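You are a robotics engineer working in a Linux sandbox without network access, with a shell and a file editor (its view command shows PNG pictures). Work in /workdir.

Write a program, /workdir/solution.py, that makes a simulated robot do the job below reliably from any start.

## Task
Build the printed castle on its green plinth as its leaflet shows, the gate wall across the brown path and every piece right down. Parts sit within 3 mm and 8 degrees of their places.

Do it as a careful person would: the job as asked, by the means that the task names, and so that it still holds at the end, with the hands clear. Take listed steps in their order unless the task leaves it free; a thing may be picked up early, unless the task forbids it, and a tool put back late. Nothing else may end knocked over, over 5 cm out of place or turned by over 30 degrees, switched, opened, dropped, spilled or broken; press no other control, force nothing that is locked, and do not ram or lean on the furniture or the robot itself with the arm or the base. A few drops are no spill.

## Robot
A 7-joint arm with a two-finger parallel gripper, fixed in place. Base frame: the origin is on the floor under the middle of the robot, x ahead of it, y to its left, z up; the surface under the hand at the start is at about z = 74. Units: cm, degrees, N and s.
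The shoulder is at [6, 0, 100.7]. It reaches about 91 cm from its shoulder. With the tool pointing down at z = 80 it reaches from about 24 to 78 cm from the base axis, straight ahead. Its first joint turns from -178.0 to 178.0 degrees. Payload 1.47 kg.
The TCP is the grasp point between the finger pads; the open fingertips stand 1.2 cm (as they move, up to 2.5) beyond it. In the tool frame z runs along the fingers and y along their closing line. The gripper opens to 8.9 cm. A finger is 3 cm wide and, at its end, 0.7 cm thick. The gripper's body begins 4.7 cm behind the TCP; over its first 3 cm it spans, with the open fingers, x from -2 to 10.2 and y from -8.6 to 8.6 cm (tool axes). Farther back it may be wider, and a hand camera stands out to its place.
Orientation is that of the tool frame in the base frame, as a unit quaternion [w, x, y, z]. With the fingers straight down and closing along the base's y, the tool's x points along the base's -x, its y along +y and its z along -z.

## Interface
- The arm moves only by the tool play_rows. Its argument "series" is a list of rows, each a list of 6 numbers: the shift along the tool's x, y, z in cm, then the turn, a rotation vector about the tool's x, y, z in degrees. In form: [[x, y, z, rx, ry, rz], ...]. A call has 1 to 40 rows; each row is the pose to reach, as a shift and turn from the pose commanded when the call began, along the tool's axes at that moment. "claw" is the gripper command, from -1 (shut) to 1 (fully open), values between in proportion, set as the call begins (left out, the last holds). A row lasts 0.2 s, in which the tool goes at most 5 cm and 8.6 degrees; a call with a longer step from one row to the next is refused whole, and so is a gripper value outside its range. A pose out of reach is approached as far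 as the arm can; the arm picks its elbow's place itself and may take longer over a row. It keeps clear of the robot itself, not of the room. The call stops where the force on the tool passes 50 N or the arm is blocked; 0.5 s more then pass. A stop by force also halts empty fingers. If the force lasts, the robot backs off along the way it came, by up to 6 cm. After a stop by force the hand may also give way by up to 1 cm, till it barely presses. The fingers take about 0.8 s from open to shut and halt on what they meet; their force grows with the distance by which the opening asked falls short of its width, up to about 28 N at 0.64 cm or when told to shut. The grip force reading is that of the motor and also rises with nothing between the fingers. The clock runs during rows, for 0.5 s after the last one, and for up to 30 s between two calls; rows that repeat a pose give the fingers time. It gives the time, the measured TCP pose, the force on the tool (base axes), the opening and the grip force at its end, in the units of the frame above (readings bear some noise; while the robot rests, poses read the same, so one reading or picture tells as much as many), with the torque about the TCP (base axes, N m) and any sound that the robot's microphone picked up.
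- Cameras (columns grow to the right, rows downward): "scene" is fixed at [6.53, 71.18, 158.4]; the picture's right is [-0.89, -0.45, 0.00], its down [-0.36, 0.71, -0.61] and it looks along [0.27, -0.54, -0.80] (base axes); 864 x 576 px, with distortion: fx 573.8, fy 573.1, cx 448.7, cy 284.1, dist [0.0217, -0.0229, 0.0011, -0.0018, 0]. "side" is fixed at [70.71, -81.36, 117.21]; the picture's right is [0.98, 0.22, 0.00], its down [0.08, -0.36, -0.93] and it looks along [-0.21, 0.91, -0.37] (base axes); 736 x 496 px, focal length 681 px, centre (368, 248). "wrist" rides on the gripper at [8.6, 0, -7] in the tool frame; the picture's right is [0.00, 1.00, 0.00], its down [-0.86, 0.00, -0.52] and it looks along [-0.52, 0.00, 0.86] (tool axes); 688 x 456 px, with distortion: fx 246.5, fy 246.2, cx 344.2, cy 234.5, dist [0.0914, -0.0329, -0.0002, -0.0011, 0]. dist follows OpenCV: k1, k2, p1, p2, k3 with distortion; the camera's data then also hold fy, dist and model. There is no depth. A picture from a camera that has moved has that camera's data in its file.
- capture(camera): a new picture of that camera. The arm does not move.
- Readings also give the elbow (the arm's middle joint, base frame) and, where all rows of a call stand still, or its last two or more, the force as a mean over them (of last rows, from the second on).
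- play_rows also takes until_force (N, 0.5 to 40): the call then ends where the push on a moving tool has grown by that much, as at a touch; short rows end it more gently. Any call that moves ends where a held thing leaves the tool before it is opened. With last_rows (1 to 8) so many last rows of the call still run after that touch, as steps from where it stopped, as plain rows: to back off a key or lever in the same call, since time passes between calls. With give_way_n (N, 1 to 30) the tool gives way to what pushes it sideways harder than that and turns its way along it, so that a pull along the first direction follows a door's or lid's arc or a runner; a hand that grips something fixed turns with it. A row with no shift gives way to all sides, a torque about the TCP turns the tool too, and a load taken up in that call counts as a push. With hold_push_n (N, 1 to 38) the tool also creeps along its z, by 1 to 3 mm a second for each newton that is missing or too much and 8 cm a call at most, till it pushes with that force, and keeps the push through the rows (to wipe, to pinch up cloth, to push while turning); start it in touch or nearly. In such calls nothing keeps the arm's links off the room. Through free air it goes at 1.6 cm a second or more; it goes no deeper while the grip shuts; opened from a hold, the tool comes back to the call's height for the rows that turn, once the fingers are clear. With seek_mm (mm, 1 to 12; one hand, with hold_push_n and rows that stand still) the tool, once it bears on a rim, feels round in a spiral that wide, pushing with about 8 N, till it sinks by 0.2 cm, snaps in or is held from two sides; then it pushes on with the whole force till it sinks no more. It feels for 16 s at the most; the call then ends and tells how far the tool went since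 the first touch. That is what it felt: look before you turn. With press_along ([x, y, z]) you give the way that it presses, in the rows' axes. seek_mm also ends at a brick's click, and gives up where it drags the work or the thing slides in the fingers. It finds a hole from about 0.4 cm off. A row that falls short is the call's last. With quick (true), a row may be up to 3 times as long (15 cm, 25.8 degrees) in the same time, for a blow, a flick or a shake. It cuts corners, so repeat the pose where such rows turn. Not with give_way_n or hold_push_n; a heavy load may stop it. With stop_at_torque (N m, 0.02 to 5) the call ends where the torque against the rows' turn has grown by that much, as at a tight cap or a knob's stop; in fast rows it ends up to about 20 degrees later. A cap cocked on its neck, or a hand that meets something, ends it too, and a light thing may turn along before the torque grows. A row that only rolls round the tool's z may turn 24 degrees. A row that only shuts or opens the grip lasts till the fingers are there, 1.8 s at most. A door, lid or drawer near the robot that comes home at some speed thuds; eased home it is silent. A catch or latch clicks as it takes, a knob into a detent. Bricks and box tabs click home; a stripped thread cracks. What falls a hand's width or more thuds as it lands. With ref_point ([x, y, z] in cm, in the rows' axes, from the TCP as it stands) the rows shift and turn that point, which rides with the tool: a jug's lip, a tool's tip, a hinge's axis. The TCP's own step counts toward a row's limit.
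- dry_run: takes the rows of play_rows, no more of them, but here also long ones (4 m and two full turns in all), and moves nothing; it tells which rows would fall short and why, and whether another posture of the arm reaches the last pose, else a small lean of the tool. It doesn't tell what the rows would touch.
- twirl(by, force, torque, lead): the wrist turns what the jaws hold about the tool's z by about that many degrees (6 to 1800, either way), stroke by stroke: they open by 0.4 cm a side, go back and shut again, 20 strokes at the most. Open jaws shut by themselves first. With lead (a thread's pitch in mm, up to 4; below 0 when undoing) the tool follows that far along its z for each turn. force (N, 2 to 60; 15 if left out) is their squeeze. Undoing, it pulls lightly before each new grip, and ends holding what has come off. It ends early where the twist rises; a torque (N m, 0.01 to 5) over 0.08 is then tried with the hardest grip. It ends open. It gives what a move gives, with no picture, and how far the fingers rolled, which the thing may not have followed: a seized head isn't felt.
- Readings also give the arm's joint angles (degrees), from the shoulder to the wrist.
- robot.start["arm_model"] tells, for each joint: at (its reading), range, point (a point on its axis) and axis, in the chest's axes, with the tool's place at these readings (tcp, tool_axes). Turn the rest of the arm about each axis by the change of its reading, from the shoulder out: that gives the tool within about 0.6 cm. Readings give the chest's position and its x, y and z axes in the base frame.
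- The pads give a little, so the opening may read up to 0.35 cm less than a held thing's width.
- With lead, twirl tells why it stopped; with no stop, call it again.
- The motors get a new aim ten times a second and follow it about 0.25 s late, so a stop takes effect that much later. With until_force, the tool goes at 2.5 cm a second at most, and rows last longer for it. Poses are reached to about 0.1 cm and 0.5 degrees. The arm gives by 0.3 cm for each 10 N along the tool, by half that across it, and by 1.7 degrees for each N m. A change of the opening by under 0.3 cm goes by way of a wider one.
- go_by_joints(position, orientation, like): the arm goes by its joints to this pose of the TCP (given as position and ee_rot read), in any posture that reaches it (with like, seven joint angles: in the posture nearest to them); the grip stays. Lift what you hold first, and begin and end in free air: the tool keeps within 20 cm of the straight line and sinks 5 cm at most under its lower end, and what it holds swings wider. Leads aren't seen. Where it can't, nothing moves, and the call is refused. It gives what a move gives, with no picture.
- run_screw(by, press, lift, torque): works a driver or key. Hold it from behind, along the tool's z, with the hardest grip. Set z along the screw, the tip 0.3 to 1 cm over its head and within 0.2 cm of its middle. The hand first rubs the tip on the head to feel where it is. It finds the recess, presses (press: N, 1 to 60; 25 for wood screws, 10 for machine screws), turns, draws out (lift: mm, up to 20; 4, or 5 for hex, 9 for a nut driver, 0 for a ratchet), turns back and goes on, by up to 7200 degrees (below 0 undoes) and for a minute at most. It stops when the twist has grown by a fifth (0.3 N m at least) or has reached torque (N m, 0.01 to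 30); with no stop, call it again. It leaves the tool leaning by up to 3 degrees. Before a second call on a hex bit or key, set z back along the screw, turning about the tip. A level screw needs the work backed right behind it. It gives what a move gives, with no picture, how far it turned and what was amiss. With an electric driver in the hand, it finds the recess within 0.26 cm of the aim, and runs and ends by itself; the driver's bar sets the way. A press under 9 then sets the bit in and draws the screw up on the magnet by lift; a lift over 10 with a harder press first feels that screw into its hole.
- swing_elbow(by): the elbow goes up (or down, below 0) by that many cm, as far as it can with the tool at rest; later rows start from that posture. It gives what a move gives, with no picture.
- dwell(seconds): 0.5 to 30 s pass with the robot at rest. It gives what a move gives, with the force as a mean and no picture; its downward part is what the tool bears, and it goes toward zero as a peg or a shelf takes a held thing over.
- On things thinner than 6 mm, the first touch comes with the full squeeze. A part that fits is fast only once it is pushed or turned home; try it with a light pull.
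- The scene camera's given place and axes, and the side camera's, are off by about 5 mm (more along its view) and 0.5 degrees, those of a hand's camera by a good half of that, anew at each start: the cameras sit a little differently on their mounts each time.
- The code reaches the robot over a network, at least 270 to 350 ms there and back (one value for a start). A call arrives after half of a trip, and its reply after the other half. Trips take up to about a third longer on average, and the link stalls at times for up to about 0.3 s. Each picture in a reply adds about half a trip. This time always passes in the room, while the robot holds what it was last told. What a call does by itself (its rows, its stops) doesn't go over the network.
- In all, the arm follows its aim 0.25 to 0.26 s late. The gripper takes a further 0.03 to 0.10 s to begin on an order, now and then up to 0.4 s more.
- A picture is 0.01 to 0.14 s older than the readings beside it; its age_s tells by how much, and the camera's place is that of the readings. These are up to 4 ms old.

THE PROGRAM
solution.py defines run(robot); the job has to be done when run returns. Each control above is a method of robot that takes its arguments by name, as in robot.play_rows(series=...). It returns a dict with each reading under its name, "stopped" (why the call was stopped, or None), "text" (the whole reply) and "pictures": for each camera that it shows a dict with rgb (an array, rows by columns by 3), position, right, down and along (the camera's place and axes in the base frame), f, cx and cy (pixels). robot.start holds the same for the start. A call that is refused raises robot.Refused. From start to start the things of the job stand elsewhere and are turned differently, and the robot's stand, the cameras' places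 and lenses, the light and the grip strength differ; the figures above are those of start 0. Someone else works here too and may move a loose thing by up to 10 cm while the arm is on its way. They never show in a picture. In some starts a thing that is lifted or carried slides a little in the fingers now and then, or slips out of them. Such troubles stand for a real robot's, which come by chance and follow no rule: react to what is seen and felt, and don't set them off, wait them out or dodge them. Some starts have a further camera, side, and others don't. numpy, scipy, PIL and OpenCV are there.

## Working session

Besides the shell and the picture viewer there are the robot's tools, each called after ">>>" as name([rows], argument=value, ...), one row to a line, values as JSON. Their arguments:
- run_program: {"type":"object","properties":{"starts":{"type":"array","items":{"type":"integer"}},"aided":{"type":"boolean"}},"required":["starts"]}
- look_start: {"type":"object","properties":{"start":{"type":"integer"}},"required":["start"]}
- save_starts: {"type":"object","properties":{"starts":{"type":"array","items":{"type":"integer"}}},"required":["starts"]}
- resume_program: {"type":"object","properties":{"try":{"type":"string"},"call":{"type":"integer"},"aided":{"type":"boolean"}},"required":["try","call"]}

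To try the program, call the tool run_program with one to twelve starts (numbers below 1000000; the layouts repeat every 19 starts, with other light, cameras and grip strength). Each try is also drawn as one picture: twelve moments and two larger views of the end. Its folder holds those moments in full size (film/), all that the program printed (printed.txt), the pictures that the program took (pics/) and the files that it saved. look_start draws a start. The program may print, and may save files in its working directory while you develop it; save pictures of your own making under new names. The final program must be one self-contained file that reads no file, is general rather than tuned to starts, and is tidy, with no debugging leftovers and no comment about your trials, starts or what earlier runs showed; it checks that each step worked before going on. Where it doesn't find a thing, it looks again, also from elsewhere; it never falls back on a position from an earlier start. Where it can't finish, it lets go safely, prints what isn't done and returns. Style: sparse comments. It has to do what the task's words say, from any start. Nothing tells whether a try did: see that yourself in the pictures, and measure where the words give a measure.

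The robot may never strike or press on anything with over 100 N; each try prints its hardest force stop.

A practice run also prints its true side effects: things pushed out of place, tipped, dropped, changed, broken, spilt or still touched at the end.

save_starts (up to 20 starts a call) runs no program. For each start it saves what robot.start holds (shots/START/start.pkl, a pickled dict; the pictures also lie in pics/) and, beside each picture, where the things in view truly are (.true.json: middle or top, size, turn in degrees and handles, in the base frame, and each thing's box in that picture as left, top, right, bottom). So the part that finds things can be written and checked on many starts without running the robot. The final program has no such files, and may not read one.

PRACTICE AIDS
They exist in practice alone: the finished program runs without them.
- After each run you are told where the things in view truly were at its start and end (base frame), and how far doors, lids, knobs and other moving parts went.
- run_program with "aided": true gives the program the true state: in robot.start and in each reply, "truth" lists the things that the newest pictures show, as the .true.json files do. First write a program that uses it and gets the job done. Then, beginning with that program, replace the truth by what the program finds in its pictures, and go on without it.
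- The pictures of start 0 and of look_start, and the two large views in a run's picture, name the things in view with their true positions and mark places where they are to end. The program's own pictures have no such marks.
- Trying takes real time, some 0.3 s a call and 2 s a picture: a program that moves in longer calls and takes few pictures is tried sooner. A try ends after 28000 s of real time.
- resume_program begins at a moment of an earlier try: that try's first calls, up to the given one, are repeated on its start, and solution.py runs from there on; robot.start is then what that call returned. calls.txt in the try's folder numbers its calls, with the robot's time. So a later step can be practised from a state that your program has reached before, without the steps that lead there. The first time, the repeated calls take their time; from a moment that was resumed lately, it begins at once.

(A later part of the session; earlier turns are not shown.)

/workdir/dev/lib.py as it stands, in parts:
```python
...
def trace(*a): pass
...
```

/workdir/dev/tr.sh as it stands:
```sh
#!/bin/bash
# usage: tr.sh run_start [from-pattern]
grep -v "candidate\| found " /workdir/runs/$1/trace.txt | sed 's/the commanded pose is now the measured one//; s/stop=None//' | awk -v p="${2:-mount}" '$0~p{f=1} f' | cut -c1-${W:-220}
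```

>>> run_program(starts=[0,3,4,5,7,8,10,12])

```text
start 0: the program ran to its end; ended at 444 s after 249 calls; force stops 0; side effects: none; picture: runs/011_start0/film.png
truly, at the start (base frame, cm): castle plinth middle [52.7, 18.7, 75.3], turned -45.0 degrees; round tower middle [57.8, 33.9, 77.9], turned -142.0 degrees; tower battlement middle [31.3, 44.1, 75.2], turned -144.0 degrees; pointed turret middle [33.2, 22.5, 77.0], turned 98.0 degrees; round tower middle [36.4, 10.1, 77.9], turned -122.0 degrees; tower battlement middle [27.2, 30.8, 75.2], turned 112.0 degrees; pointed turret middle [15.8, 31.5, 77.0], turned 42.0 degrees; round tower middle [39.7, 48.3, 77.9], turned -69.0 degrees; tower battlement middle [36.0, 34.4, 75.2], turned 120.0 degrees; pointed turret middle [19.4, 47.3, 77.0], turned -81.0 degrees; round tower middle [48.6, 41.0, 77.9], turned -91.0 degrees; tower battlement middle [32.8, 56.2, 75.2], turned -174.0 degrees; pointed turret middle [8.7, 37.2, 77.0], turned -121.0 degrees; plain wall middle [64.4, -8.7, 76.6], turned 127.0 degrees; plain wall middle [68.6, -2.7, 76.6], turned 124.0 degrees; plain wall middle [74.9, 12.0, 76.6], turned 79.0 degrees
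truly, at the end (base frame, cm): castle plinth middle [52.7, 18.7, 75.3], turned -45.0 degrees; round tower middle [63.3, 18.7, 79.5], turned -135.0 degrees; tower battlement middle [31.3, 44.1, 75.2], turned -144.0 degrees; pointed turret middle [33.2, 22.5, 77.0], turned 98.0 degrees; round tower middle [52.7, 29.4, 79.5], turned -135.0 degrees; tower battlement middle [50.2, 39.4, 75.1], turned -126.0 degrees; pointed turret middle [15.8, 31.5, 77.0], turned 42.0 degrees; round tower middle [52.7, 8.1, 79.5], turned -46.0 degrees; tower battlement middle [63.3, 18.8, 83.8], turned 90.0 degrees; pointed turret middle [19.4, 47.3, 77.0], turned -81.0 degrees; round tower middle [42.1, 18.7, 79.5], turned -45.0 degrees; tower battlement middle [32.8, 56.2, 75.2], turned -174.0 degrees; pointed turret middle [8.7, 37.2, 77.0], turned -121.0 degrees; plain wall middle [58.1, 13.5, 78.2], turned -135.0 degrees; plain wall middle [47.4, 24.2, 78.2], turned -135.0 degrees; plain wall middle [58.1, 24.0, 78.2], turned -45.0 degrees
Not done: dropped

start 3: the program ran to its end; ended at 910 s after 457 calls; force stops 0; side effects: none; picture: runs/011_start3/film.png
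truly, at the start (base frame, cm): castle plinth middle [40.0, 5.2, 75.3], turned -93.0 degrees; round tower middle [23.1, -0.4, 77.9], turned 149.0 degrees; tower battlement middle [28.8, 23.6, 75.2], turned -103.0 degrees; pointed turret middle [23.7, 16.3, 77.0], turned 153.0 degrees; round tower middle [35.1, 52.9, 77.9], turned -46.0 degrees; tower battlement middle [62.1, 35.7, 75.2], turned -112.0 degrees; pointed turret middle [23.4, 50.3, 77.0], turned -129.0 degrees; round tower middle [48.9, 37.5, 77.9], turned -59.0 degrees; tower battlement middle [31.4, 42.4, 75.2], turned 75.0 degrees; pointed turret middle [59.3, 43.8, 77.0], turned -172.0 degrees; round tower middle [42.2, 22.2, 77.9], turned 100.0 degrees; tower battlement middle [44.1, 45.9, 75.2], turned -134.0 degrees; pointed turret middle [33.6, 31.2, 77.0], turned 21.0 degrees; plain wall middle [33.4, -16.6, 76.6], turned -70.0 degrees; plain wall middle [40.4, -14.4, 76.6], turned -83.0 degrees; plain wall middle [55.0, -16.4, 76.6], turned -132.0 degrees
truly, at the end (base frame, cm): castle plinth middle [40.0, 5.2, 75.3], turned -93.0 degrees; round tower middle [32.9, 13.0, 79.5], turned 178.0 degrees; tower battlement middle [47.1, -2.6, 83.8], turned 177.0 degrees; pointed turret middle [47.9, 12.4, 87.1], turned 179.0 degrees; round tower middle [32.2, -1.9, 79.5], turned -93.0 degrees; tower battlement middle [47.8, 12.4, 83.8], turned 177.0 degrees; pointed turret middle [32.2, -1.9, 87.1], turned 178.0 degrees; round tower middle [47.8, 12.3, 79.5], turned -93.0 degrees; tower battlement middle [32.8, 13.0, 83.8], turned 43.0 degrees; pointed turret middle [32.8, 13.0, 87.1], turned 177.0 degrees; round tower middle [47.1, -2.6, 79.5], turned 87.0 degrees; tower battlement middle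 [32.2, -1.9, 83.8], turned 177.0 degrees; pointed turret middle [47.2, -2.6, 87.1], turned -4.0 degrees; plain wall middle [47.5, 4.8, 78.2], turned 87.0 degrees; plain wall middle [39.7, -2.2, 78.2], turned -3.0 degrees; plain wall middle [40.3, 12.7, 78.2], turned 178.0 degrees

start 4: the program ran to its end; ended at 885 s after 472 calls; force stops 0; side effects: none; picture: runs/011_start4/film.png
truly, at the start (base frame, cm): castle plinth middle [59.8, 25.8, 75.3], turned -45.0 degrees; round tower middle [46.5, 37.6, 77.9], turned -18.0 degrees; tower battlement middle [36.9, 29.6, 75.2], turned -72.0 degrees; pointed turret middle [41.1, 21.2, 77.0], turned 158.0 degrees; round tower middle [29.6, 35.8, 77.9], turned 160.0 degrees; tower battlement middle [67.8, 43.2, 75.2], turned 112.0 degrees; pointed turret middle [34.8, 53.2, 77.0], turned 158.0 degrees; round tower middle [53.2, 64.2, 77.9], turned 150.0 degrees; tower battlement middle [41.0, 44.0, 75.2], turned -55.0 degrees; pointed turret middle [24.7, 42.0, 77.0], turned -95.0 degrees; round tower middle [57.0, 46.1, 77.9], turned 168.0 degrees; tower battlement middle [51.4, 53.7, 75.2], turned -142.0 degrees; pointed turret middle [24.3, 57.0, 77.0], turned -40.0 degrees; plain wall middle [70.2, 6.5, 76.6], turned 135.0 degrees; plain wall middle [73.5, 11.0, 76.6], turned -50.0 degrees; plain wall middle [88.9, 17.7, 76.6], turned -59.0 degrees
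truly, at the end (base frame, cm): castle plinth middle [59.8, 25.8, 75.3], turned -45.0 degrees; round tower middle [70.4, 25.8, 79.5], turned -46.0 degrees; tower battlement middle [70.4, 25.8, 83.8], turned -90.0 degrees; pointed turret middle [70.4, 25.8, 87.1], turned 137.0 degrees; round tower middle [49.2, 25.8, 79.5], turned -135.0 degrees; tower battlement middle [59.8, 15.2, 83.8], turned 45.0 degrees; pointed turret middle [59.8, 36.4, 87.1], turned 45.0 degrees; round tower middle [59.8, 15.2, 79.5], turned 135.0 degrees; tower battlement middle [59.8, 36.4, 83.8], turned -90.0 degrees; pointed turret middle [49.1, 25.7, 87.1], turned -156.0 degrees; round tower middle [59.7, 36.4, 79.5], turned -135.0 degrees; tower battlement middle [49.2, 25.8, 83.8], turned -134.0 degrees; pointed turret middle [59.9, 15.2, 87.1], turned -135.0 degrees; plain wall middle [54.5, 31.0, 78.2], turned -135.0 degrees; plain wall middle [65.1, 31.1, 78.2], turned -45.0 degrees; plain wall middle [65.0, 20.5, 78.2], turned 45.0 degrees

start 5: the program ran to its end; ended at 846 s after 462 calls; force stops 0; side effects: castle flag is still touched; picture: runs/011_start5/film.png
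truly, at the start (base frame, cm): castle plinth middle [55.5, 1.0, 75.3], turned -90.0 degrees; round tower middle [45.6, 41.2, 77.9], turned -178.0 degrees; tower battlement middle [38.5, 26.9, 75.2], turned -91.0 degrees; pointed turret middle [39.0, 43.6, 77.0], turned 63.0 degrees; round tower middle [46.2, 21.6, 77.9], turned -96.0 degrees; tower battlement middle [59.4, 26.5, 75.2], turned -89.0 degrees; pointed turret middle [60.9, 19.0, 77.0], turned 69.0 degrees; round tower middle [64.0, 40.0, 77.9], turned 133.0 degrees; tower battlement middle [38.3, 16.0, 75.2], turned -168.0 degrees; pointed turret middle [54.4, 16.8, 77.0], turned 140.0 degrees; round tower middle [68.3, 19.1, 77.9], turned 172.0 degrees; tower battlement middle [80.5, 29.2, 75.2], turned 22.0 degrees; pointed turret middle [70.2, 29.9, 77.0], turned -67.0 degrees; plain wall middle [43.7, -28.3, 76.6], turned -4.0 degrees; plain wall middle [50.4, -14.3, 76.6], turned 26.0 degrees; plain wall middle [69.8, -16.8, 76.6], turned -114.0 degrees
truly, at the end (base frame, cm): castle plinth middle [55.5, 1.1, 75.3], turned -90.0 degrees; round tower middle [38.9, -7.2, 76.2], turned 87.0 degrees; tower battlement middle [48.1, 8.5, 83.8], turned -135.0 degrees; pointed turret middle [44.1, -15.0, 75.8], turned 46.0 degrees; round tower middle [63.0, 8.6, 79.5], turned -91.0 degrees; tower battlement middle [63.1, 8.5, 83.8], turned -135.0 degrees; pointed turret middle [63.1, 8.5, 87.1], turned -1.0 degrees; round tower middle [48.0, 8.6, 79.5], turned 90.0 degrees; tower battlement middle [63.0, -6.4, 83.8], turned 180.0 degrees; pointed turret middle [63.0, -6.4, 87.1], turned 90.0 degrees; round tower middle [63.0, -6.4, 79.5], turned -180.0 degrees; tower battlement middle [39.2,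 -13.6, 75.2], turned -58.0 degrees; pointed turret middle [48.1, 8.5, 87.1], turned -90.0 degrees; plain wall middle [55.5, 8.6, 78.2], turned 0.0 degrees; plain wall middle [55.3, -6.3, 78.2], turned 178.0 degrees; plain wall middle [63.0, 1.1, 78.2], turned -90.0 degrees
Not done: stuck

start 7: the program ran to its end; ended at 835 s after 452 calls; force stops 0; side effects: none; picture: runs/011_start7/film.png
truly, at the start (base frame, cm): castle plinth middle [56.2, 29.3, 75.3], turned -45.0 degrees; round tower middle [37.3, 53.9, 77.9], turned 33.0 degrees; tower battlement middle [29.6, 37.4, 75.2], turned 53.0 degrees; pointed turret middle [34.6, 43.7, 77.0], turned -2.0 degrees; round tower middle [17.9, 50.2, 77.9], turned -171.0 degrees; tower battlement middle [28.4, 66.6, 75.2], turned -95.0 degrees; pointed turret middle [38.8, 24.1, 77.0], turned 112.0 degrees; round tower middle [48.9, 49.0, 77.9], turned 28.0 degrees; tower battlement middle [41.8, 38.3, 75.2], turned -92.0 degrees; pointed turret middle [26.3, 54.1, 77.0], turned 8.0 degrees; round tower middle [39.9, 75.0, 77.9], turned 42.0 degrees; tower battlement middle [54.9, 62.5, 75.2], turned -152.0 degrees; pointed turret middle [41.6, 59.9, 77.0], turned 2.0 degrees; plain wall middle [64.9, 10.4, 76.6], turned -40.0 degrees; plain wall middle [69.4, 11.4, 76.6], turned -41.0 degrees; plain wall middle [77.8, 25.6, 76.6], turned 174.0 degrees
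truly, at the end (base frame, cm): castle plinth middle [56.2, 29.3, 75.3], turned -45.0 degrees; round tower middle [56.2, 39.9, 79.5], turned 45.0 degrees; tower battlement middle [56.3, 40.0, 83.8], turned 45.0 degrees; pointed turret middle [66.9, 29.4, 87.1], turned -44.0 degrees; round tower middle [45.6, 29.3, 79.5], turned -135.0 degrees; tower battlement middle [45.6, 29.4, 83.8], turned -135.0 degrees; pointed turret middle [56.3, 40.0, 87.1], turned 46.0 degrees; round tower middle [66.9, 29.3, 79.5], turned 45.0 degrees; tower battlement middle [66.9, 29.3, 83.8], turned -180.0 degrees; pointed turret middle [56.3, 18.7, 87.1], turned -43.0 degrees; round tower middle [56.2, 18.8, 79.5], turned 45.0 degrees; tower battlement middle [56.3, 18.8, 83.8], turned -180.0 degrees; pointed turret middle [45.6, 29.4, 87.1], turned -43.0 degrees; plain wall middle [50.9, 34.6, 78.2], turned 45.0 degrees; plain wall middle [61.6, 24.1, 78.2], turned 45.0 degrees; plain wall middle [61.6, 34.6, 78.2], turned 135.0 degrees

start 8: the program ran to its end; ended at 410 s after 237 calls; force stops 0; side effects: none; picture: runs/011_start8/film.png
truly, at the start (base frame, cm): castle plinth middle [41.1, 34.5, 75.3], turned -39.0 degrees; round tower middle [16.5, 38.2, 77.9], turned 118.0 degrees; tower battlement middle [11.8, 44.3, 75.2], turned -45.0 degrees; pointed turret middle [1.5, 47.3, 77.0], turned 161.0 degrees; round tower middle [34.4, 71.8, 77.9], turned -103.0 degrees; tower battlement middle [9.2, 52.4, 75.2], turned 150.0 degrees; pointed turret middle [6.6, 62.3, 77.0], turned -69.0 degrees; round tower middle [17.9, 68.8, 77.9], turned -124.0 degrees; tower battlement middle [24.2, 43.6, 75.2], turned -32.0 degrees; pointed turret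 middle [29.4, 23.4, 77.0], turned -86.0 degrees; round tower middle [31.6, 50.4, 77.9], turned 69.0 degrees; tower battlement middle [26.8, 56.1, 75.2], turned -51.0 degrees; pointed turret middle [17.6, 59.5, 77.0], turned -158.0 degrees; plain wall middle [56.9, 20.9, 76.6], turned -37.0 degrees; plain wall middle [61.2, 5.6, 76.6], turned -121.0 degrees; plain wall middle [61.4, 25.4, 76.6], turned 155.0 degrees
truly, at the end (base frame, cm): castle plinth middle [41.1, 34.5, 75.3], turned -39.0 degrees; round tower middle [40.0, 45.0, 79.5], turned 141.0 degrees; tower battlement middle [11.8, 44.3, 75.2], turned -45.0 degrees; pointed turret middle [1.5, 47.3, 77.0], turned 161.0 degrees; round tower middle [42.2, 23.9, 79.5], turned -129.0 degrees; tower battlement middle [9.2, 52.4, 75.2], turned 150.0 degrees; pointed turret middle [6.6, 62.3, 77.0], turned -69.0 degrees; round tower middle [30.6, 33.4, 79.5], turned -39.0 degrees; tower battlement middle [24.2, 43.6, 75.2], turned -32.0 degrees; pointed turret middle [29.4, 23.4, 77.0], turned -86.0 degrees; round tower middle [51.6, 35.6, 79.5], turned 53.0 degrees; tower battlement middle [26.8, 56.1, 75.2], turned -51.0 degrees; pointed turret middle [17.6, 59.5, 77.0], turned -158.0 degrees; plain wall middle [45.8, 40.2, 78.2], turned -39.0 degrees; plain wall middle [46.9, 29.7, 78.2], turned -129.0 degrees; plain wall middle [35.2, 39.1, 78.2], turned -129.0 degrees
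Not done: the keep isn't in place

start 10: the program ran to its end; ended at 810 s after 455 calls; force stops 0; side effects: castle flag is still touched; picture: runs/011_start10/film.png
truly, at the start (base frame, cm): castle plinth middle [49.1, 29.3, 75.3], turned -45.0 degrees; round tower middle [35.5, 21.1, 77.9], turned 178.0 degrees; tower battlement middle [35.2, 56.1, 75.2], turned 20.0 degrees; pointed turret middle [48.7, 55.7, 77.0], turned -79.0 degrees; round tower middle [21.2, 36.7, 77.9], turned -94.0 degrees; tower battlement middle [28.9, 32.2, 75.2], turned 179.0 degrees; pointed turret middle [15.2, 41.3, 77.0], turned 166.0 degrees; round tower middle [64.2, 39.5, 77.9], turned -64.0 degrees; tower battlement middle [26.1, 62.2, 75.2], turned -47.0 degrees; pointed turret middle [55.3, 48.3, 77.0], turned -139.0 degrees; round tower middle [29.2, 46.7, 77.9], turned 4.0 degrees; tower battlement middle [46.3, 70.2, 75.2], turned -55.0 degrees; pointed turret middle [22.4, 56.0, 77.0], turned 122.0 degrees; plain wall middle [60.2, 10.5, 76.6], turned -34.0 degrees; plain wall middle [65.9, 15.1, 76.6], turned -20.0 degrees; plain wall middle [71.2, 20.2, 76.6], turned -55.0 degrees
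truly, at the end (base frame, cm): castle plinth middle [49.2, 29.3, 75.3], turned -45.0 degrees; round tower middle [59.8, 29.3, 79.5], turned -135.0 degrees; tower battlement middle [49.2, 39.9, 83.8], turned 0.0 degrees; pointed turret middle [49.3, 40.0, 87.1], turned -137.0 degrees; round tower middle [49.2, 18.7, 79.5], turned -45.0 degrees; tower battlement middle [59.8, 29.3, 83.8], turned 180.0 degrees; pointed turret middle [38.7, 29.4, 87.1], turned 134.0 degrees; round tower middle [49.2, 39.9, 79.5], turned -45.0 degrees; tower battlement middle [38.6, 29.4, 83.8], turned -90.0 degrees; pointed turret middle [59.9, 29.3, 87.1], turned 135.0 degrees; round tower middle [38.6, 29.3, 79.5], turned 45.0 degrees; tower battlement middle [49.2, 18.8, 83.8], turned -90.0 degrees; pointed turret middle [49.2, 18.8, 87.1], turned 44.0 degrees; plain wall middle [54.5, 34.5, 78.2], turned -45.0 degrees; plain wall middle [44.0, 34.6, 78.2], turned 45.0 degrees; plain wall middle [54.5, 24.1, 78.2], turned 45.0 degrees
Not done: stuck

start 12: the program ran to its end; ended at 943 s after 489 calls; force stops 0; side effects: none; picture: runs/011_start12/film.png
truly, at the start (base frame, cm): castle plinth middle [56.0, 22.8, 75.3], turned -45.0 degrees; round tower middle [36.3, 48.2, 77.9], turned 0.0 degrees; tower battlement middle [46.3, 8.3, 75.2], turned -128.0 degrees; pointed turret middle [21.6, 51.4, 77.0], turned -108.0 degrees; round tower middle [49.5, 57.6, 77.9], turned 72.0 degrees; tower battlement middle [33.4, 35.5, 75.2], turned -94.0 degrees; pointed turret middle [20.2, 40.9, 77.0], turned -19.0 degrees; round tower middle [40.9, 15.9, 77.9], turned 175.0 degrees; tower battlement middle [29.5, 43.5, 75.2], turned 42.0 degrees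; pointed turret middle [37.4, 25.5, 77.0], turned 108.0 degrees; round tower middle [44.4, 38.3, 77.9], turned 62.0 degrees; tower battlement middle [39.4, 61.9, 75.2], turned -180.0 degrees; pointed turret middle [69.4, 33.5, 77.0], turned 58.0 degrees; plain wall middle [65.9, -2.0, 76.6], turned -21.0 degrees; plain wall middle [70.8, 8.0, 76.6], turned -59.0 degrees; plain wall middle [78.1, 15.2, 76.6], turned -42.0 degrees
truly, at the end (base frame, cm): castle plinth middle [56.0, 22.8, 75.3], turned -45.0 degrees; round tower middle [45.5, 22.9, 79.5], turned 45.0 degrees; tower battlement middle [66.7, 22.8, 83.8], turned 180.0 degrees; pointed turret middle [56.0, 12.3, 87.1], turned -137.0 degrees; round tower middle [56.0, 12.2, 79.5], turned 135.0 degrees; tower battlement middle [56.1, 33.5, 83.8], turned -135.0 degrees; pointed turret middle [45.5, 23.0, 87.1], turned -106.0 degrees; round tower middle [66.7, 22.8, 79.5], turned -135.0 degrees; tower battlement middle [45.5, 22.9, 83.8], turned 0.0 degrees; pointed turret middle [56.2, 33.5, 87.1], turned -45.0 degrees; round tower middle [56.1, 33.5, 79.5], turned 135.0 degrees; tower battlement middle [56.0, 12.3, 83.8], turned 135.0 degrees; pointed turret middle [66.7, 22.8, 87.1], turned 45.0 degrees; plain wall middle [50.8, 28.2, 78.2], turned 45.0 degrees; plain wall middle [61.3, 28.1, 78.2], turned -45.0 degrees; plain wall middle [61.3, 17.6, 78.2], turned 45.0 degrees
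```

```bash
cd /workdir; cat > dev/sum.sh <<'EOF'
#!/bin/bash
# usage: sum.sh run  -> notable events per start
for d in /workdir/runs/$1_start*; do echo "== $(basename $d)"; grep "TROUBLE\|SLID\|stage\|NOTE" $d/trace.txt | cut -c1-${W:-140} | awk '{k=$0; sub(/^ *[0-9]+ /,"",k); if(k!=p) print; p=k}'; done
EOF
chmod +x dev/sum.sh; dev/sum.sh 011
```

```text
== 011_start0
 615 TROUBLE slip battlement <51.41 29.55 87.43 yaw 0.9 tilt 0.2>
== 011_start10
 458 stage keep [0.00 40.00] <56.40 3.50 74.00 yaw -40.0 tilt 0.0>
 654 stage battlement [0.00 30.00] <31.20 43.40 74.00 yaw 20.0 tilt 0.0>
 947 held storey 0.80 [0.21, 0.01, -0.11] [-0.06, -0.54, -0.05] SLID
== 011_start12
 524 stage keep [0.00 40.00] <62.70 -4.90 74.00 yaw -40.0 tilt 0.0>
 878 TROUBLE the turret wasn't where it had been
 957 stage storey [0.00 30.00] <62.70 -4.90 74.00 yaw 20.0 tilt 0.0>
1028 stage roof [270.00 30.00] <39.60 37.10 74.00 yaw 100.0 tilt 0.0>
1178 held flag 0.83 [0.11, -0.01, 0.02] [0.34, 10.93, -1.06] SLID
== 011_start3
 174 TROUBLE the tower wasn't where it had been
 446 stage wall [180.00 0.00] <41.70 -36.40 74.00 yaw 60.0 tilt 0.0>
 611 TROUBLE the keep wasn't where it had been
1048 held roof 0.75 [0.23, 0.01, -0.1] [-0.09, 0.18, 0.18] SLID
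== 011_start4
 142 stage battlement [0.00 10.00] <18.60 49.70 74.00 yaw 20.0 tilt 0.0>
 464 stage wall [180.00 40.00] <69.00 7.70 74.00 yaw -140.0 tilt 0.0>
 478 held wall 0.84 [0.01, -0.01, 0.2] [-0.02, -0.81, 0.21] SLID
 913 TROUBLE the turret wasn't where it had been
== 011_start5
 470 TROUBLE slip wall <39.19 -6.57 85.15 yaw 85.9 tilt 0.4>
 525 held wall 0.28 [0.3, -0.0, -1.23] [-0.26, 15.59, 0.71] SLID
 534 held wall 0.74 [-0.33, 0.01, 1.25] [0.16, -15.53, -0.68] SLID
 549 held wall 0.23 [2.3, -0.01, -0.74] [0.4, 17.66, 0.15] SLID
 662 held battlement 0.78 [0.06, -0.0, -0.3] [0.09, 0.63, -3.06] SLID
 710 stage battlement [-30.00 30.00] <48.00 26.60 74.00 yaw 40.0 tilt 0.0>
 948 held storey 0.78 [0.24, -0.0, -0.14] [-0.02, 0.09, 0.13] SLID
 968 stage roof [0.00 40.00] <50.10 -23.80 74.00 yaw 20.0 tilt 0.0>
1056 held flag 0.74 [-0.04, -0.01, 0.13] [0.4, 4.31, 0.42] SLID
1069 held flag 0.81 [0.09, -0.01, -0.15] [0.14, -1.99, -0.29] SLID
== 011_start7
 267 stage tower [0.00 30.00] <14.40 49.70 74.00 yaw 120.0 tilt 0.0>
 548 stage keep [270.00 40.00] <14.40 49.70 74.00 yaw -140.0 tilt 0.0>
== 011_start8
 489 stage keep [0.00 50.00] <54.30 1.40 74.00 yaw 80.0 tilt 0.0>
 505 TROUBLE the fingers didn't get hold of the keep
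 505 stage keep [0.00 50.00] <54.30 1.40 74.00 yaw 80.0 tilt 0.0>
 520 TROUBLE the fingers didn't get hold of the keep
 520 stage keep [0.00 50.00] <54.30 1.40 74.00 yaw 80.0 tilt 0.0>
 532 TROUBLE the fingers didn't get hold of the keep
 532 stage keep [0.00 50.00] <54.30 1.40 74.00 yaw 80.0 tilt 0.0>
 545 TROUBLE the fingers didn't get hold of the keep
 545 stage keep [0.00 50.00] <54.30 1.40 74.00 yaw 80.0 tilt 0.0>
 558 TROUBLE the fingers didn't get hold of the keep
```

View /workdir/runs/011_start7/film.png

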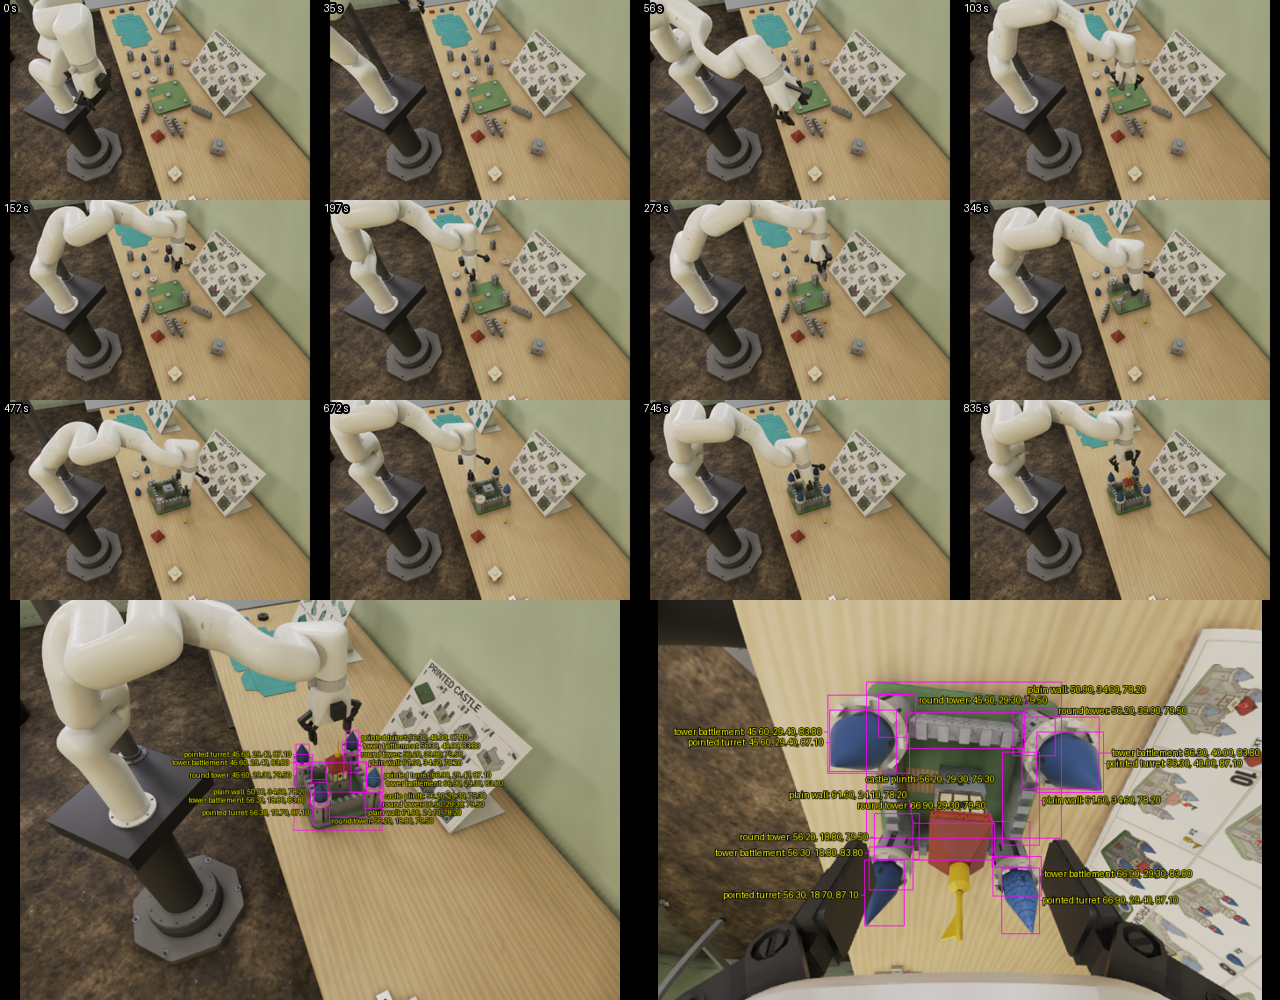

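```bash
cd /workdir; W=175 dev/tr.sh 011_start5 | sed 's/q=\[[^]]*\]//' | awk '$1>=455 && $1<=570' | grep -v " look "; echo; W=175 dev/tr.sh 011_start10 "STEP flag" | sed 's/q=\[[^]]*\]//' | grep -v " look \|castle" | head -40
```

```text
 455 play 4 [55.96, -6.48, 88.79] [0.05, -0.05, -0.15] {} t=315.2 F=[1.0, -0.9, 0.8] op=2.66 g=0   
 457 play 16 [39.28, -6.78, 88.4] [-0.07, 0.03, 0.16] {'claw': -0.41375422773393467} t=319.3 F=[-0.2, -0.2, 0.2] op=2.66 g=0   ['mean force: [-
 459 play 3 [39.28, -6.78, 84.2] [-0.01, 0.05, 0.01] {} t=320.7 F=[0.6, -0.6, -0.8] op=2.66 g=0   
 461 confirm wall 0.89 [-0.04, 0.0, 0.0] -0.22
 463 play 3 [39.24, -6.78, 78.5] [0.07, -0.03, 0.0] {'until_force': 5} t=324.7 F=[1.3, 0.2, 1.1] op=2.66 g=0   
 464 confirm wall 0.77 [-0.01, 0.03, 0.0] 0.00
 464 miss [0.12, -0.1, 0.02]
 465 play 3 [39.33, -6.88, 78.47] [-0.02, 0.07, 0.04] {'claw': -1.0} t=327.0 F=[-0.4, -0.5, -0.1] op=1.41 g=22   ['mean force: [0.03, -0.22, -0.
 467 gripped 0.87 [-0.03, -0.01, -0.02] [0.26, -0.04, -0.22]
 467 held wall 0.87 [0.02, -0.0, -0.02] [0.03, -0.02, 0.01] 
 470 play 30 [46.89, -0.37, 90.41] [-7.73, -6.35, -0.8] {} t=330.1 F=[-0.3, -0.2, 1.0] op=0.00 g=16  stop=stopped in row 8: the held thing left
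 470 TROUBLE slip wall <39.19 -6.57 85.15 yaw 85.9 tilt 0.4>
 472 play 3 [37.5, -9.55, 88.67] [-0.01, 0.07, 0.08] {} t=332.1 F=[-0.7, 0.3, -0.3] op=0.00 g=16   
 473 play 3 [36.9, -10.41, 88.4] [-0.07, 0.01, 0.04] {'claw': 1.0} t=333.5 F=[0.8, -0.1, -0.1] op=8.87 g=0   ['mean force: [0.08, -0.41, 0.1]
 475 play 3 [38.1, -10.02, 88.41] [0.0, 0.04, -0.04] {} t=335.4 F=[-0.1, -0.7, 0.8] op=8.87 g=0   
 477 play 15 [43.4, -7.58, 88.4] [-0.01, -0.03, 0.06] {'claw': 1.0} t=339.2 F=[-0.1, 0.0, -0.6] op=8.87 g=0   ['mean force: [-0.13, -0.17, 0.08
 480 play 3 [42.59, -6.57, 88.43] [-0.02, 0.12, -0.01] {} t=341.1 F=[0.0, -0.2, 0.4] op=8.87 g=0   
 482 play 15 [38.52, -2.44, 88.4] [0.01, 0.03, 0.01] {'claw': 1.0} t=345.0 F=[0.2, 1.3, -0.3] op=8.87 g=0   ['mean force: [-0.06, -0.17, -0.
 483 swing t=346.3 F=[-0.3, 0.4, -0.7] op=8.87 g=0   ['out of reach, approached as far as the arm can: row 1']
 485 dump 0346
 485 STEP gate wall 8.01 <39.40 -5.90 74.00 yaw 80.7 tilt 0.0> [180.00 -20.00] 2.60
 486 play 3 [38.67, -2.84, 88.47] [-0.05, 0.04, 0.1] {} t=348.8 F=[-0.2, -0.6, -0.2] op=8.87 g=0   
 488 play 22 [39.27, -5.91, 88.74] [-0.07, -0.09, -0.06] {'claw': -0.41375422773393467} t=354.1 F=[-0.3, -0.2, 0.0] op=2.63 g=0   
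 489 play 5 [39.33, -6.33, 88.76] [0.08, 0.01, 0.01] {} t=356.0 F=[0.0, 0.4, -1.2] op=2.63 g=0   ['mean force: [0.14, -0.13, -0.09]']
 490 play 3 [39.33, -6.33, 84.56] [0.01, 0.05, -0.02] {} t=357.4 F=[-0.4, -0.1, -0.4] op=2.63 g=0   
 492 confirm wall 0.91 [-0.0, 0.0, 0.0] -0.11
 494 play 3 [39.32, -6.33, 78.86] [-0.09, -0.04, 0.08] {'until_force': 5} t=361.3 F=[0.5, 0.7, 0.1] op=2.63 g=0   
 496 confirm wall 0.80 [0.02, 0.11, 0.0] 0.04
 496 miss [0.16, 0.05, -0.13]
 497 play 3 [39.26, -6.4, 78.93] [-0.04, 0.03, 0.03] {'claw': -1.0} t=363.5 F=[0.7, -0.2, 0.1] op=1.40 g=22   ['mean force: [-0.1, -0.19, 0.1]'
 498 gripped 0.85 [0.04, -0.01, -0.05] [0.07, -0.19, -0.1]
 498 held wall 0.87 [0.05, -0.01, -0.05] [0.16, -0.03, 0.0] 
 505 play 31 [46.61, -0.21, 94.55] [-0.01, 0.08, 0.06] {} t=371.2 F=[0.1, 0.5, -1.3] op=1.40 g=22   
 508 play 7 [48.11, 1.56, 94.55] [-0.04, -0.05, 0.04] {} t=373.5 F=[0.2, -0.1, -1.4] op=1.40 g=22   ['mean force: [-0.15, 0.0, -0.96]']
 510 held wall 0.83 [0.05, 0.01, -0.03] [-0.15, 0.33, 0.01] 
 510 castle <55.64 0.99 74.00 yaw -90.1 tilt 0.0> 0.67 1815
 510 error [0.01, 0.0, 14.08] [-0.09, 0.4, 0.35]
 513 play 5 [48.14, 1.56, 87.88] [-0.08, 0.06, 0.02] {} t=376.0 F=[-0.4, 0.9, -0.3] op=1.40 g=22   
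 515 held wall 0.83 [0.01, -0.0, -0.0] [0.01, 0.01, 0.06] 
 516 castle <55.65 0.98 74.00 yaw -90.0 tilt 0.0> 0.64 3950
 516 error [-0.02, 0.02, 7.39] [-0.08, -0.01, 0.11]
 523 play 3 [48.15, 1.53, 80.26] [-0.07, 0.04, 0.31] {'until_force': 4} t=381.0 F=[-1.0, 0.2, -0.6] op=1.40 g=22  stop=stopped in row 3: the f
 523 push 4 [-0.07, 0.04, 0.09] [-1.0, 0.2, -0.6]
 525 held wall 0.28 [0.3, -0.0, -1.23] [-0.26, 15.59, 0.71] SLID
 526 castle <55.64 0.99 74.00 yaw -89.9 tilt 0.0> 0.54 3802
 526 error [-0.76, 0.03, 1.06] [0.39, 15.64, -0.57]
 526 seated gate wall [-0.76, 0.03, 1.06] [0.39, 15.64, -0.57] 4
 532 play 4 [48.17, 1.84, 86.75] [-0.13, 0.06, 0.08] {} t=383.5 F=[0.2, -0.3, -1.1] op=1.40 g=22   
 534 held wall 0.74 [-0.33, 0.01, 1.25] [0.16, -15.53, -0.68] SLID
 534 castle <55.62 1.01 74.00 yaw -89.9 tilt 0.0> 0.54 3822
 534 error [1.02, 0.01, 6.59] [-0.13, -15.43, 0.46]
 537 play 3 [48.12, 1.58, 87.89] [-0.13, 0.02, -0.03] {} t=385.8 F=[-0.3, 0.3, -0.7] op=1.40 g=22   
 539 held wall 0.83 [0.02, -0.0, -0.01] [0.04, 0.08, -0.02] 
 539 castle <55.58 1.05 74.00 yaw -90.0 tilt 0.0> 0.54 3942
 539 error [0.06, 0.02, 7.35] [-0.12, -0.35, 0.37]
 547 play 3 [48.08, 1.61, 80.26] [-0.04, 0.05, 0.29] {'until_force': 4} t=390.8 F=[-0.4, 0.1, 0.2] op=1.40 g=22  stop=stopped in row 3: the fo
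 547 push 4 [-0.04, 0.05, 0.07] [-0.4, 0.1, 0.2]
 549 held wall 0.23 [2.3, -0.01, -0.74] [0.4, 17.66, 0.15] SLID
 549 castle <55.58 1.06 74.00 yaw -89.8 tilt 0.0> 0.49 3825
 549 error [-2.48, -0.01, -0.1] [-0.63, 17.84, -0.38]
 549 seated gate wall [-2.48, -0.01, -0.1] [-0.63, 17.84, -0.38] 4
 552 play 3 [48.11, 1.64, 80.5] [-0.07, 0.02, 0.05] {'claw': -0.41375422773393467} t=393.3 F=[-0.2, -0.1, 0.9] op=2.62 g=0   ['mean force: [0.
 552 dump 0393
 552 STEP keep 3.11 <55.10 -22.33 74.00 yaw 11.7 tilt 0.0> [0.00 0.00] 7.40
 553 play 4 [48.04, 1.66, 88.79] [0.06, 0.05, -0.11] {} t=394.9 F=[-0.8, 0.5, 0.0] op=2.62 g=0   
 556 play 14 [55.1, -22.33, 87.94] [-0.1, -0.09, 0.21] {'claw': 0.668545659526494} t=398.7 F=[0.0, 0.0, 0.4] op=7.41 g=0   ['mean force: [0.23,
 558 play 2 [55.1, -22.33, 86.13] [0.05, 0.07, -0.14] {} t=400.0 F=[-0.7, -0.7, -0.4] op=7.41 g=0   
 559 confirm keep 0.87 [-0.04, -0.04, -0.0] -0.07
 561 play 3 [55.05, -22.37, 79.73] [-0.13, 0.03, 0.1] {'until_force': 5} t=404.1 F=[0.2, 0.4, -0.9] op=7.41 g=0   
 563 confirm keep 0.75 [-0.09, -0.03, 0.0] -0.04
 563 miss [0.03, 0.04, -0.09]
 565 play 3 [55.0, -22.43, 79.82] [-0.07, 0.08, 0.04] {'claw': -1.0} t=406.4 F=[-0.5, 1.0, -0.6] op=5.22 g=22   ['mean force: [0.16, 0.04, 0.2
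 567 gripped 0.86 [0.04, 0.0, -0.02] [0.08, -0.34, -0.0]
 567 held keep 0.87 [0.03, 0.0, -0.02] [0.0, 0.11, -0.02] 

1016 STEP flag 7.34 <69.28 5.24 74.00 yaw 123.9 tilt 0.0> [180.00 0.00] 3.70
1018 play 4 [49.28, 29.4, 95.76] [0.16, -0.05, 0.02] {} t=756.1 F=[0.1, -0.2, -0.7] op=6.44 g=0   
1020 play 16 [69.28, 5.24, 86.5] [-0.16, 0.03, -0.08] {'claw': -0.16572717023675299} t=760.1 F=[0.2, -0.3, 0.9] op=3.75 g=0   ['mean force: [0.43
1020 play 3 [69.28, 5.24, 83.9] [0.04, -0.02, -0.02] {} t=761.5 F=[0.4, -1.4, -0.2] op=3.75 g=0   
1022 confirm flag 0.69 [-0.03, -0.01, 0.0] 0.57
1023 play 3 [69.26, 5.23, 76.8] [-0.08, 0.04, 0.02] {'until_force': 5} t=765.9 F=[0.4, -0.5, -0.1] op=3.75 g=0   
1025 confirm flag 0.76 [-0.03, 0.05, -0.0] 0.03
1025 miss [0.04, 0.02, -0.01]
1026 play 3 [69.23, 5.24, 76.81] [-0.05, 0.03, 0.03] {'claw': -1.0} t=768.3 F=[-0.4, 0.5, 0.6] op=1.48 g=27   ['mean force: [0.09, 0.24, 0.08]']
1027 gripped 0.72 [0.01, 0.01, 0.0] [0.01, -0.01, -0.41]
1027 held flag 0.73 [-0.03, 0.0, 0.06] [0.02, 1.09, 0.49] 
1035 play 29 [53.67, 26.07, 96.06] [-0.2, 0.1, -0.0] {} t=775.5 F=[0.8, -0.3, 0.1] op=1.48 g=28   
1038 play 7 [49.26, 29.31, 96.06] [0.06, -0.04, -0.05] {} t=777.8 F=[-0.3, 0.5, 0.7] op=1.48 g=28   ['mean force: [-0.15, -0.09, -0.09]']
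1039 held flag 0.76 [0.02, -0.01, -0.06] [0.07, -1.02, 0.24] 
1039 error [0.1, 0.03, 3.34] [-0.08, -1.21, -0.26]
1041 play 2 [49.31, 29.28, 93.9] [-0.03, 0.01, 0.03] {} t=779.7 F=[0.9, 0.8, 0.2] op=1.48 g=28   
1043 held flag 0.76 [0.07, 0.0, -0.07] [-0.02, -0.01, -0.3] 
1043 error [-0.08, 0.0, 1.3] [-0.06, 0.23, 0.3]
1045 play 2 [49.35, 29.24, 93.83] [-0.08, 0.05, 0.11] {} t=781.9 F=[0.5, 0.7, -0.1] op=1.48 g=28   
1046 held flag 0.78 [0.01, -0.0, -0.01] [-0.01, -0.02, 0.0] 
1046 error [-0.1, 0.01, 1.32] [-0.04, 0.21, 0.31]
1049 play 2 [49.36, 29.24, 93.82] [-0.03, -0.07, -0.0] {} t=784.1 F=[-0.3, -0.2, 1.0] op=1.48 g=28   
1050 held flag 0.75 [-0.02, 0.0, 0.03] [-0.01, 0.34, -0.37] 
1051 error [0.08, -0.02, 1.2] [0.15, -0.13, 0.16]
1057 play 2 [49.33, 29.25, 92.38] [0.01, -0.01, 0.46] {'until_force': 4} t=786.8 F=[-0.5, -0.2, -0.2] op=1.48 g=27  stop=stopped in row 2: the 
1057 push 4 [0.01, -0.01, 0.24] [-0.5, -0.2, -0.2]
1061 play 2 [49.33, 29.25, 92.26] [0.07, 0.05, 0.62] {'until_force': 8} t=788.1 F=[-0.7, 0.0, 0.9] op=1.48 g=28  stop=stopped in row 2: the for
1061 push 8 [0.07, 0.05, 0.28] [-0.7, 0.0, 0.9]
1067 play 2 [49.33, 29.25, 92.14] [0.1, 0.05, 0.73] {'until_force': 12} t=789.5 F=[-3.1, -0.6, 10.3] op=1.48 g=28   
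1067 push 12 [0.1, 0.05, 0.27] [-3.1, -0.6, 10.3]
1069 held flag 0.73 [0.01, 0.0, -0.02] [0.0, -0.24, 0.01] 
1069 error [0.06, 0.14, 0.25] [0.26, -0.43, 0.19]
1069 seated flag [0.06, 0.14, 0.25] [0.26, -0.43, 0.19] 12
1076 play 2 [49.35, 29.23, 93.83] [-0.14, -0.07, -0.75] {} t=791.8 F=[-0.2, 0.2, -0.8] op=1.48 g=28   
1078 held flag 0.75 [0.02, -0.0, -0.01] [0.03, -0.1, 0.72] 
1078 error [-0.01, -0.12, 0.49] [-0.24, -0.27, -1.02]
1084 play 2 [49.38, 29.21, 93.82] [-0.04, -0.02, 0.08] {} t=794.1 F=[0.2, -0.1, 0.1] op=1.48 g=28   
1086 held flag 0.75 [-0.04, 0.01, 0.07] [-0.05, 1.35, 0.02] 
1086 error [0.03, 0.02, 1.26] [0.02, 1.53, -0.01]
1088 play 2 [49.28, 29.29, 93.89] [-0.03, 0.01, 0.03] {} t=796.3 F=[-0.4, -0.1, -0.3] op=1.48 g=28   
```

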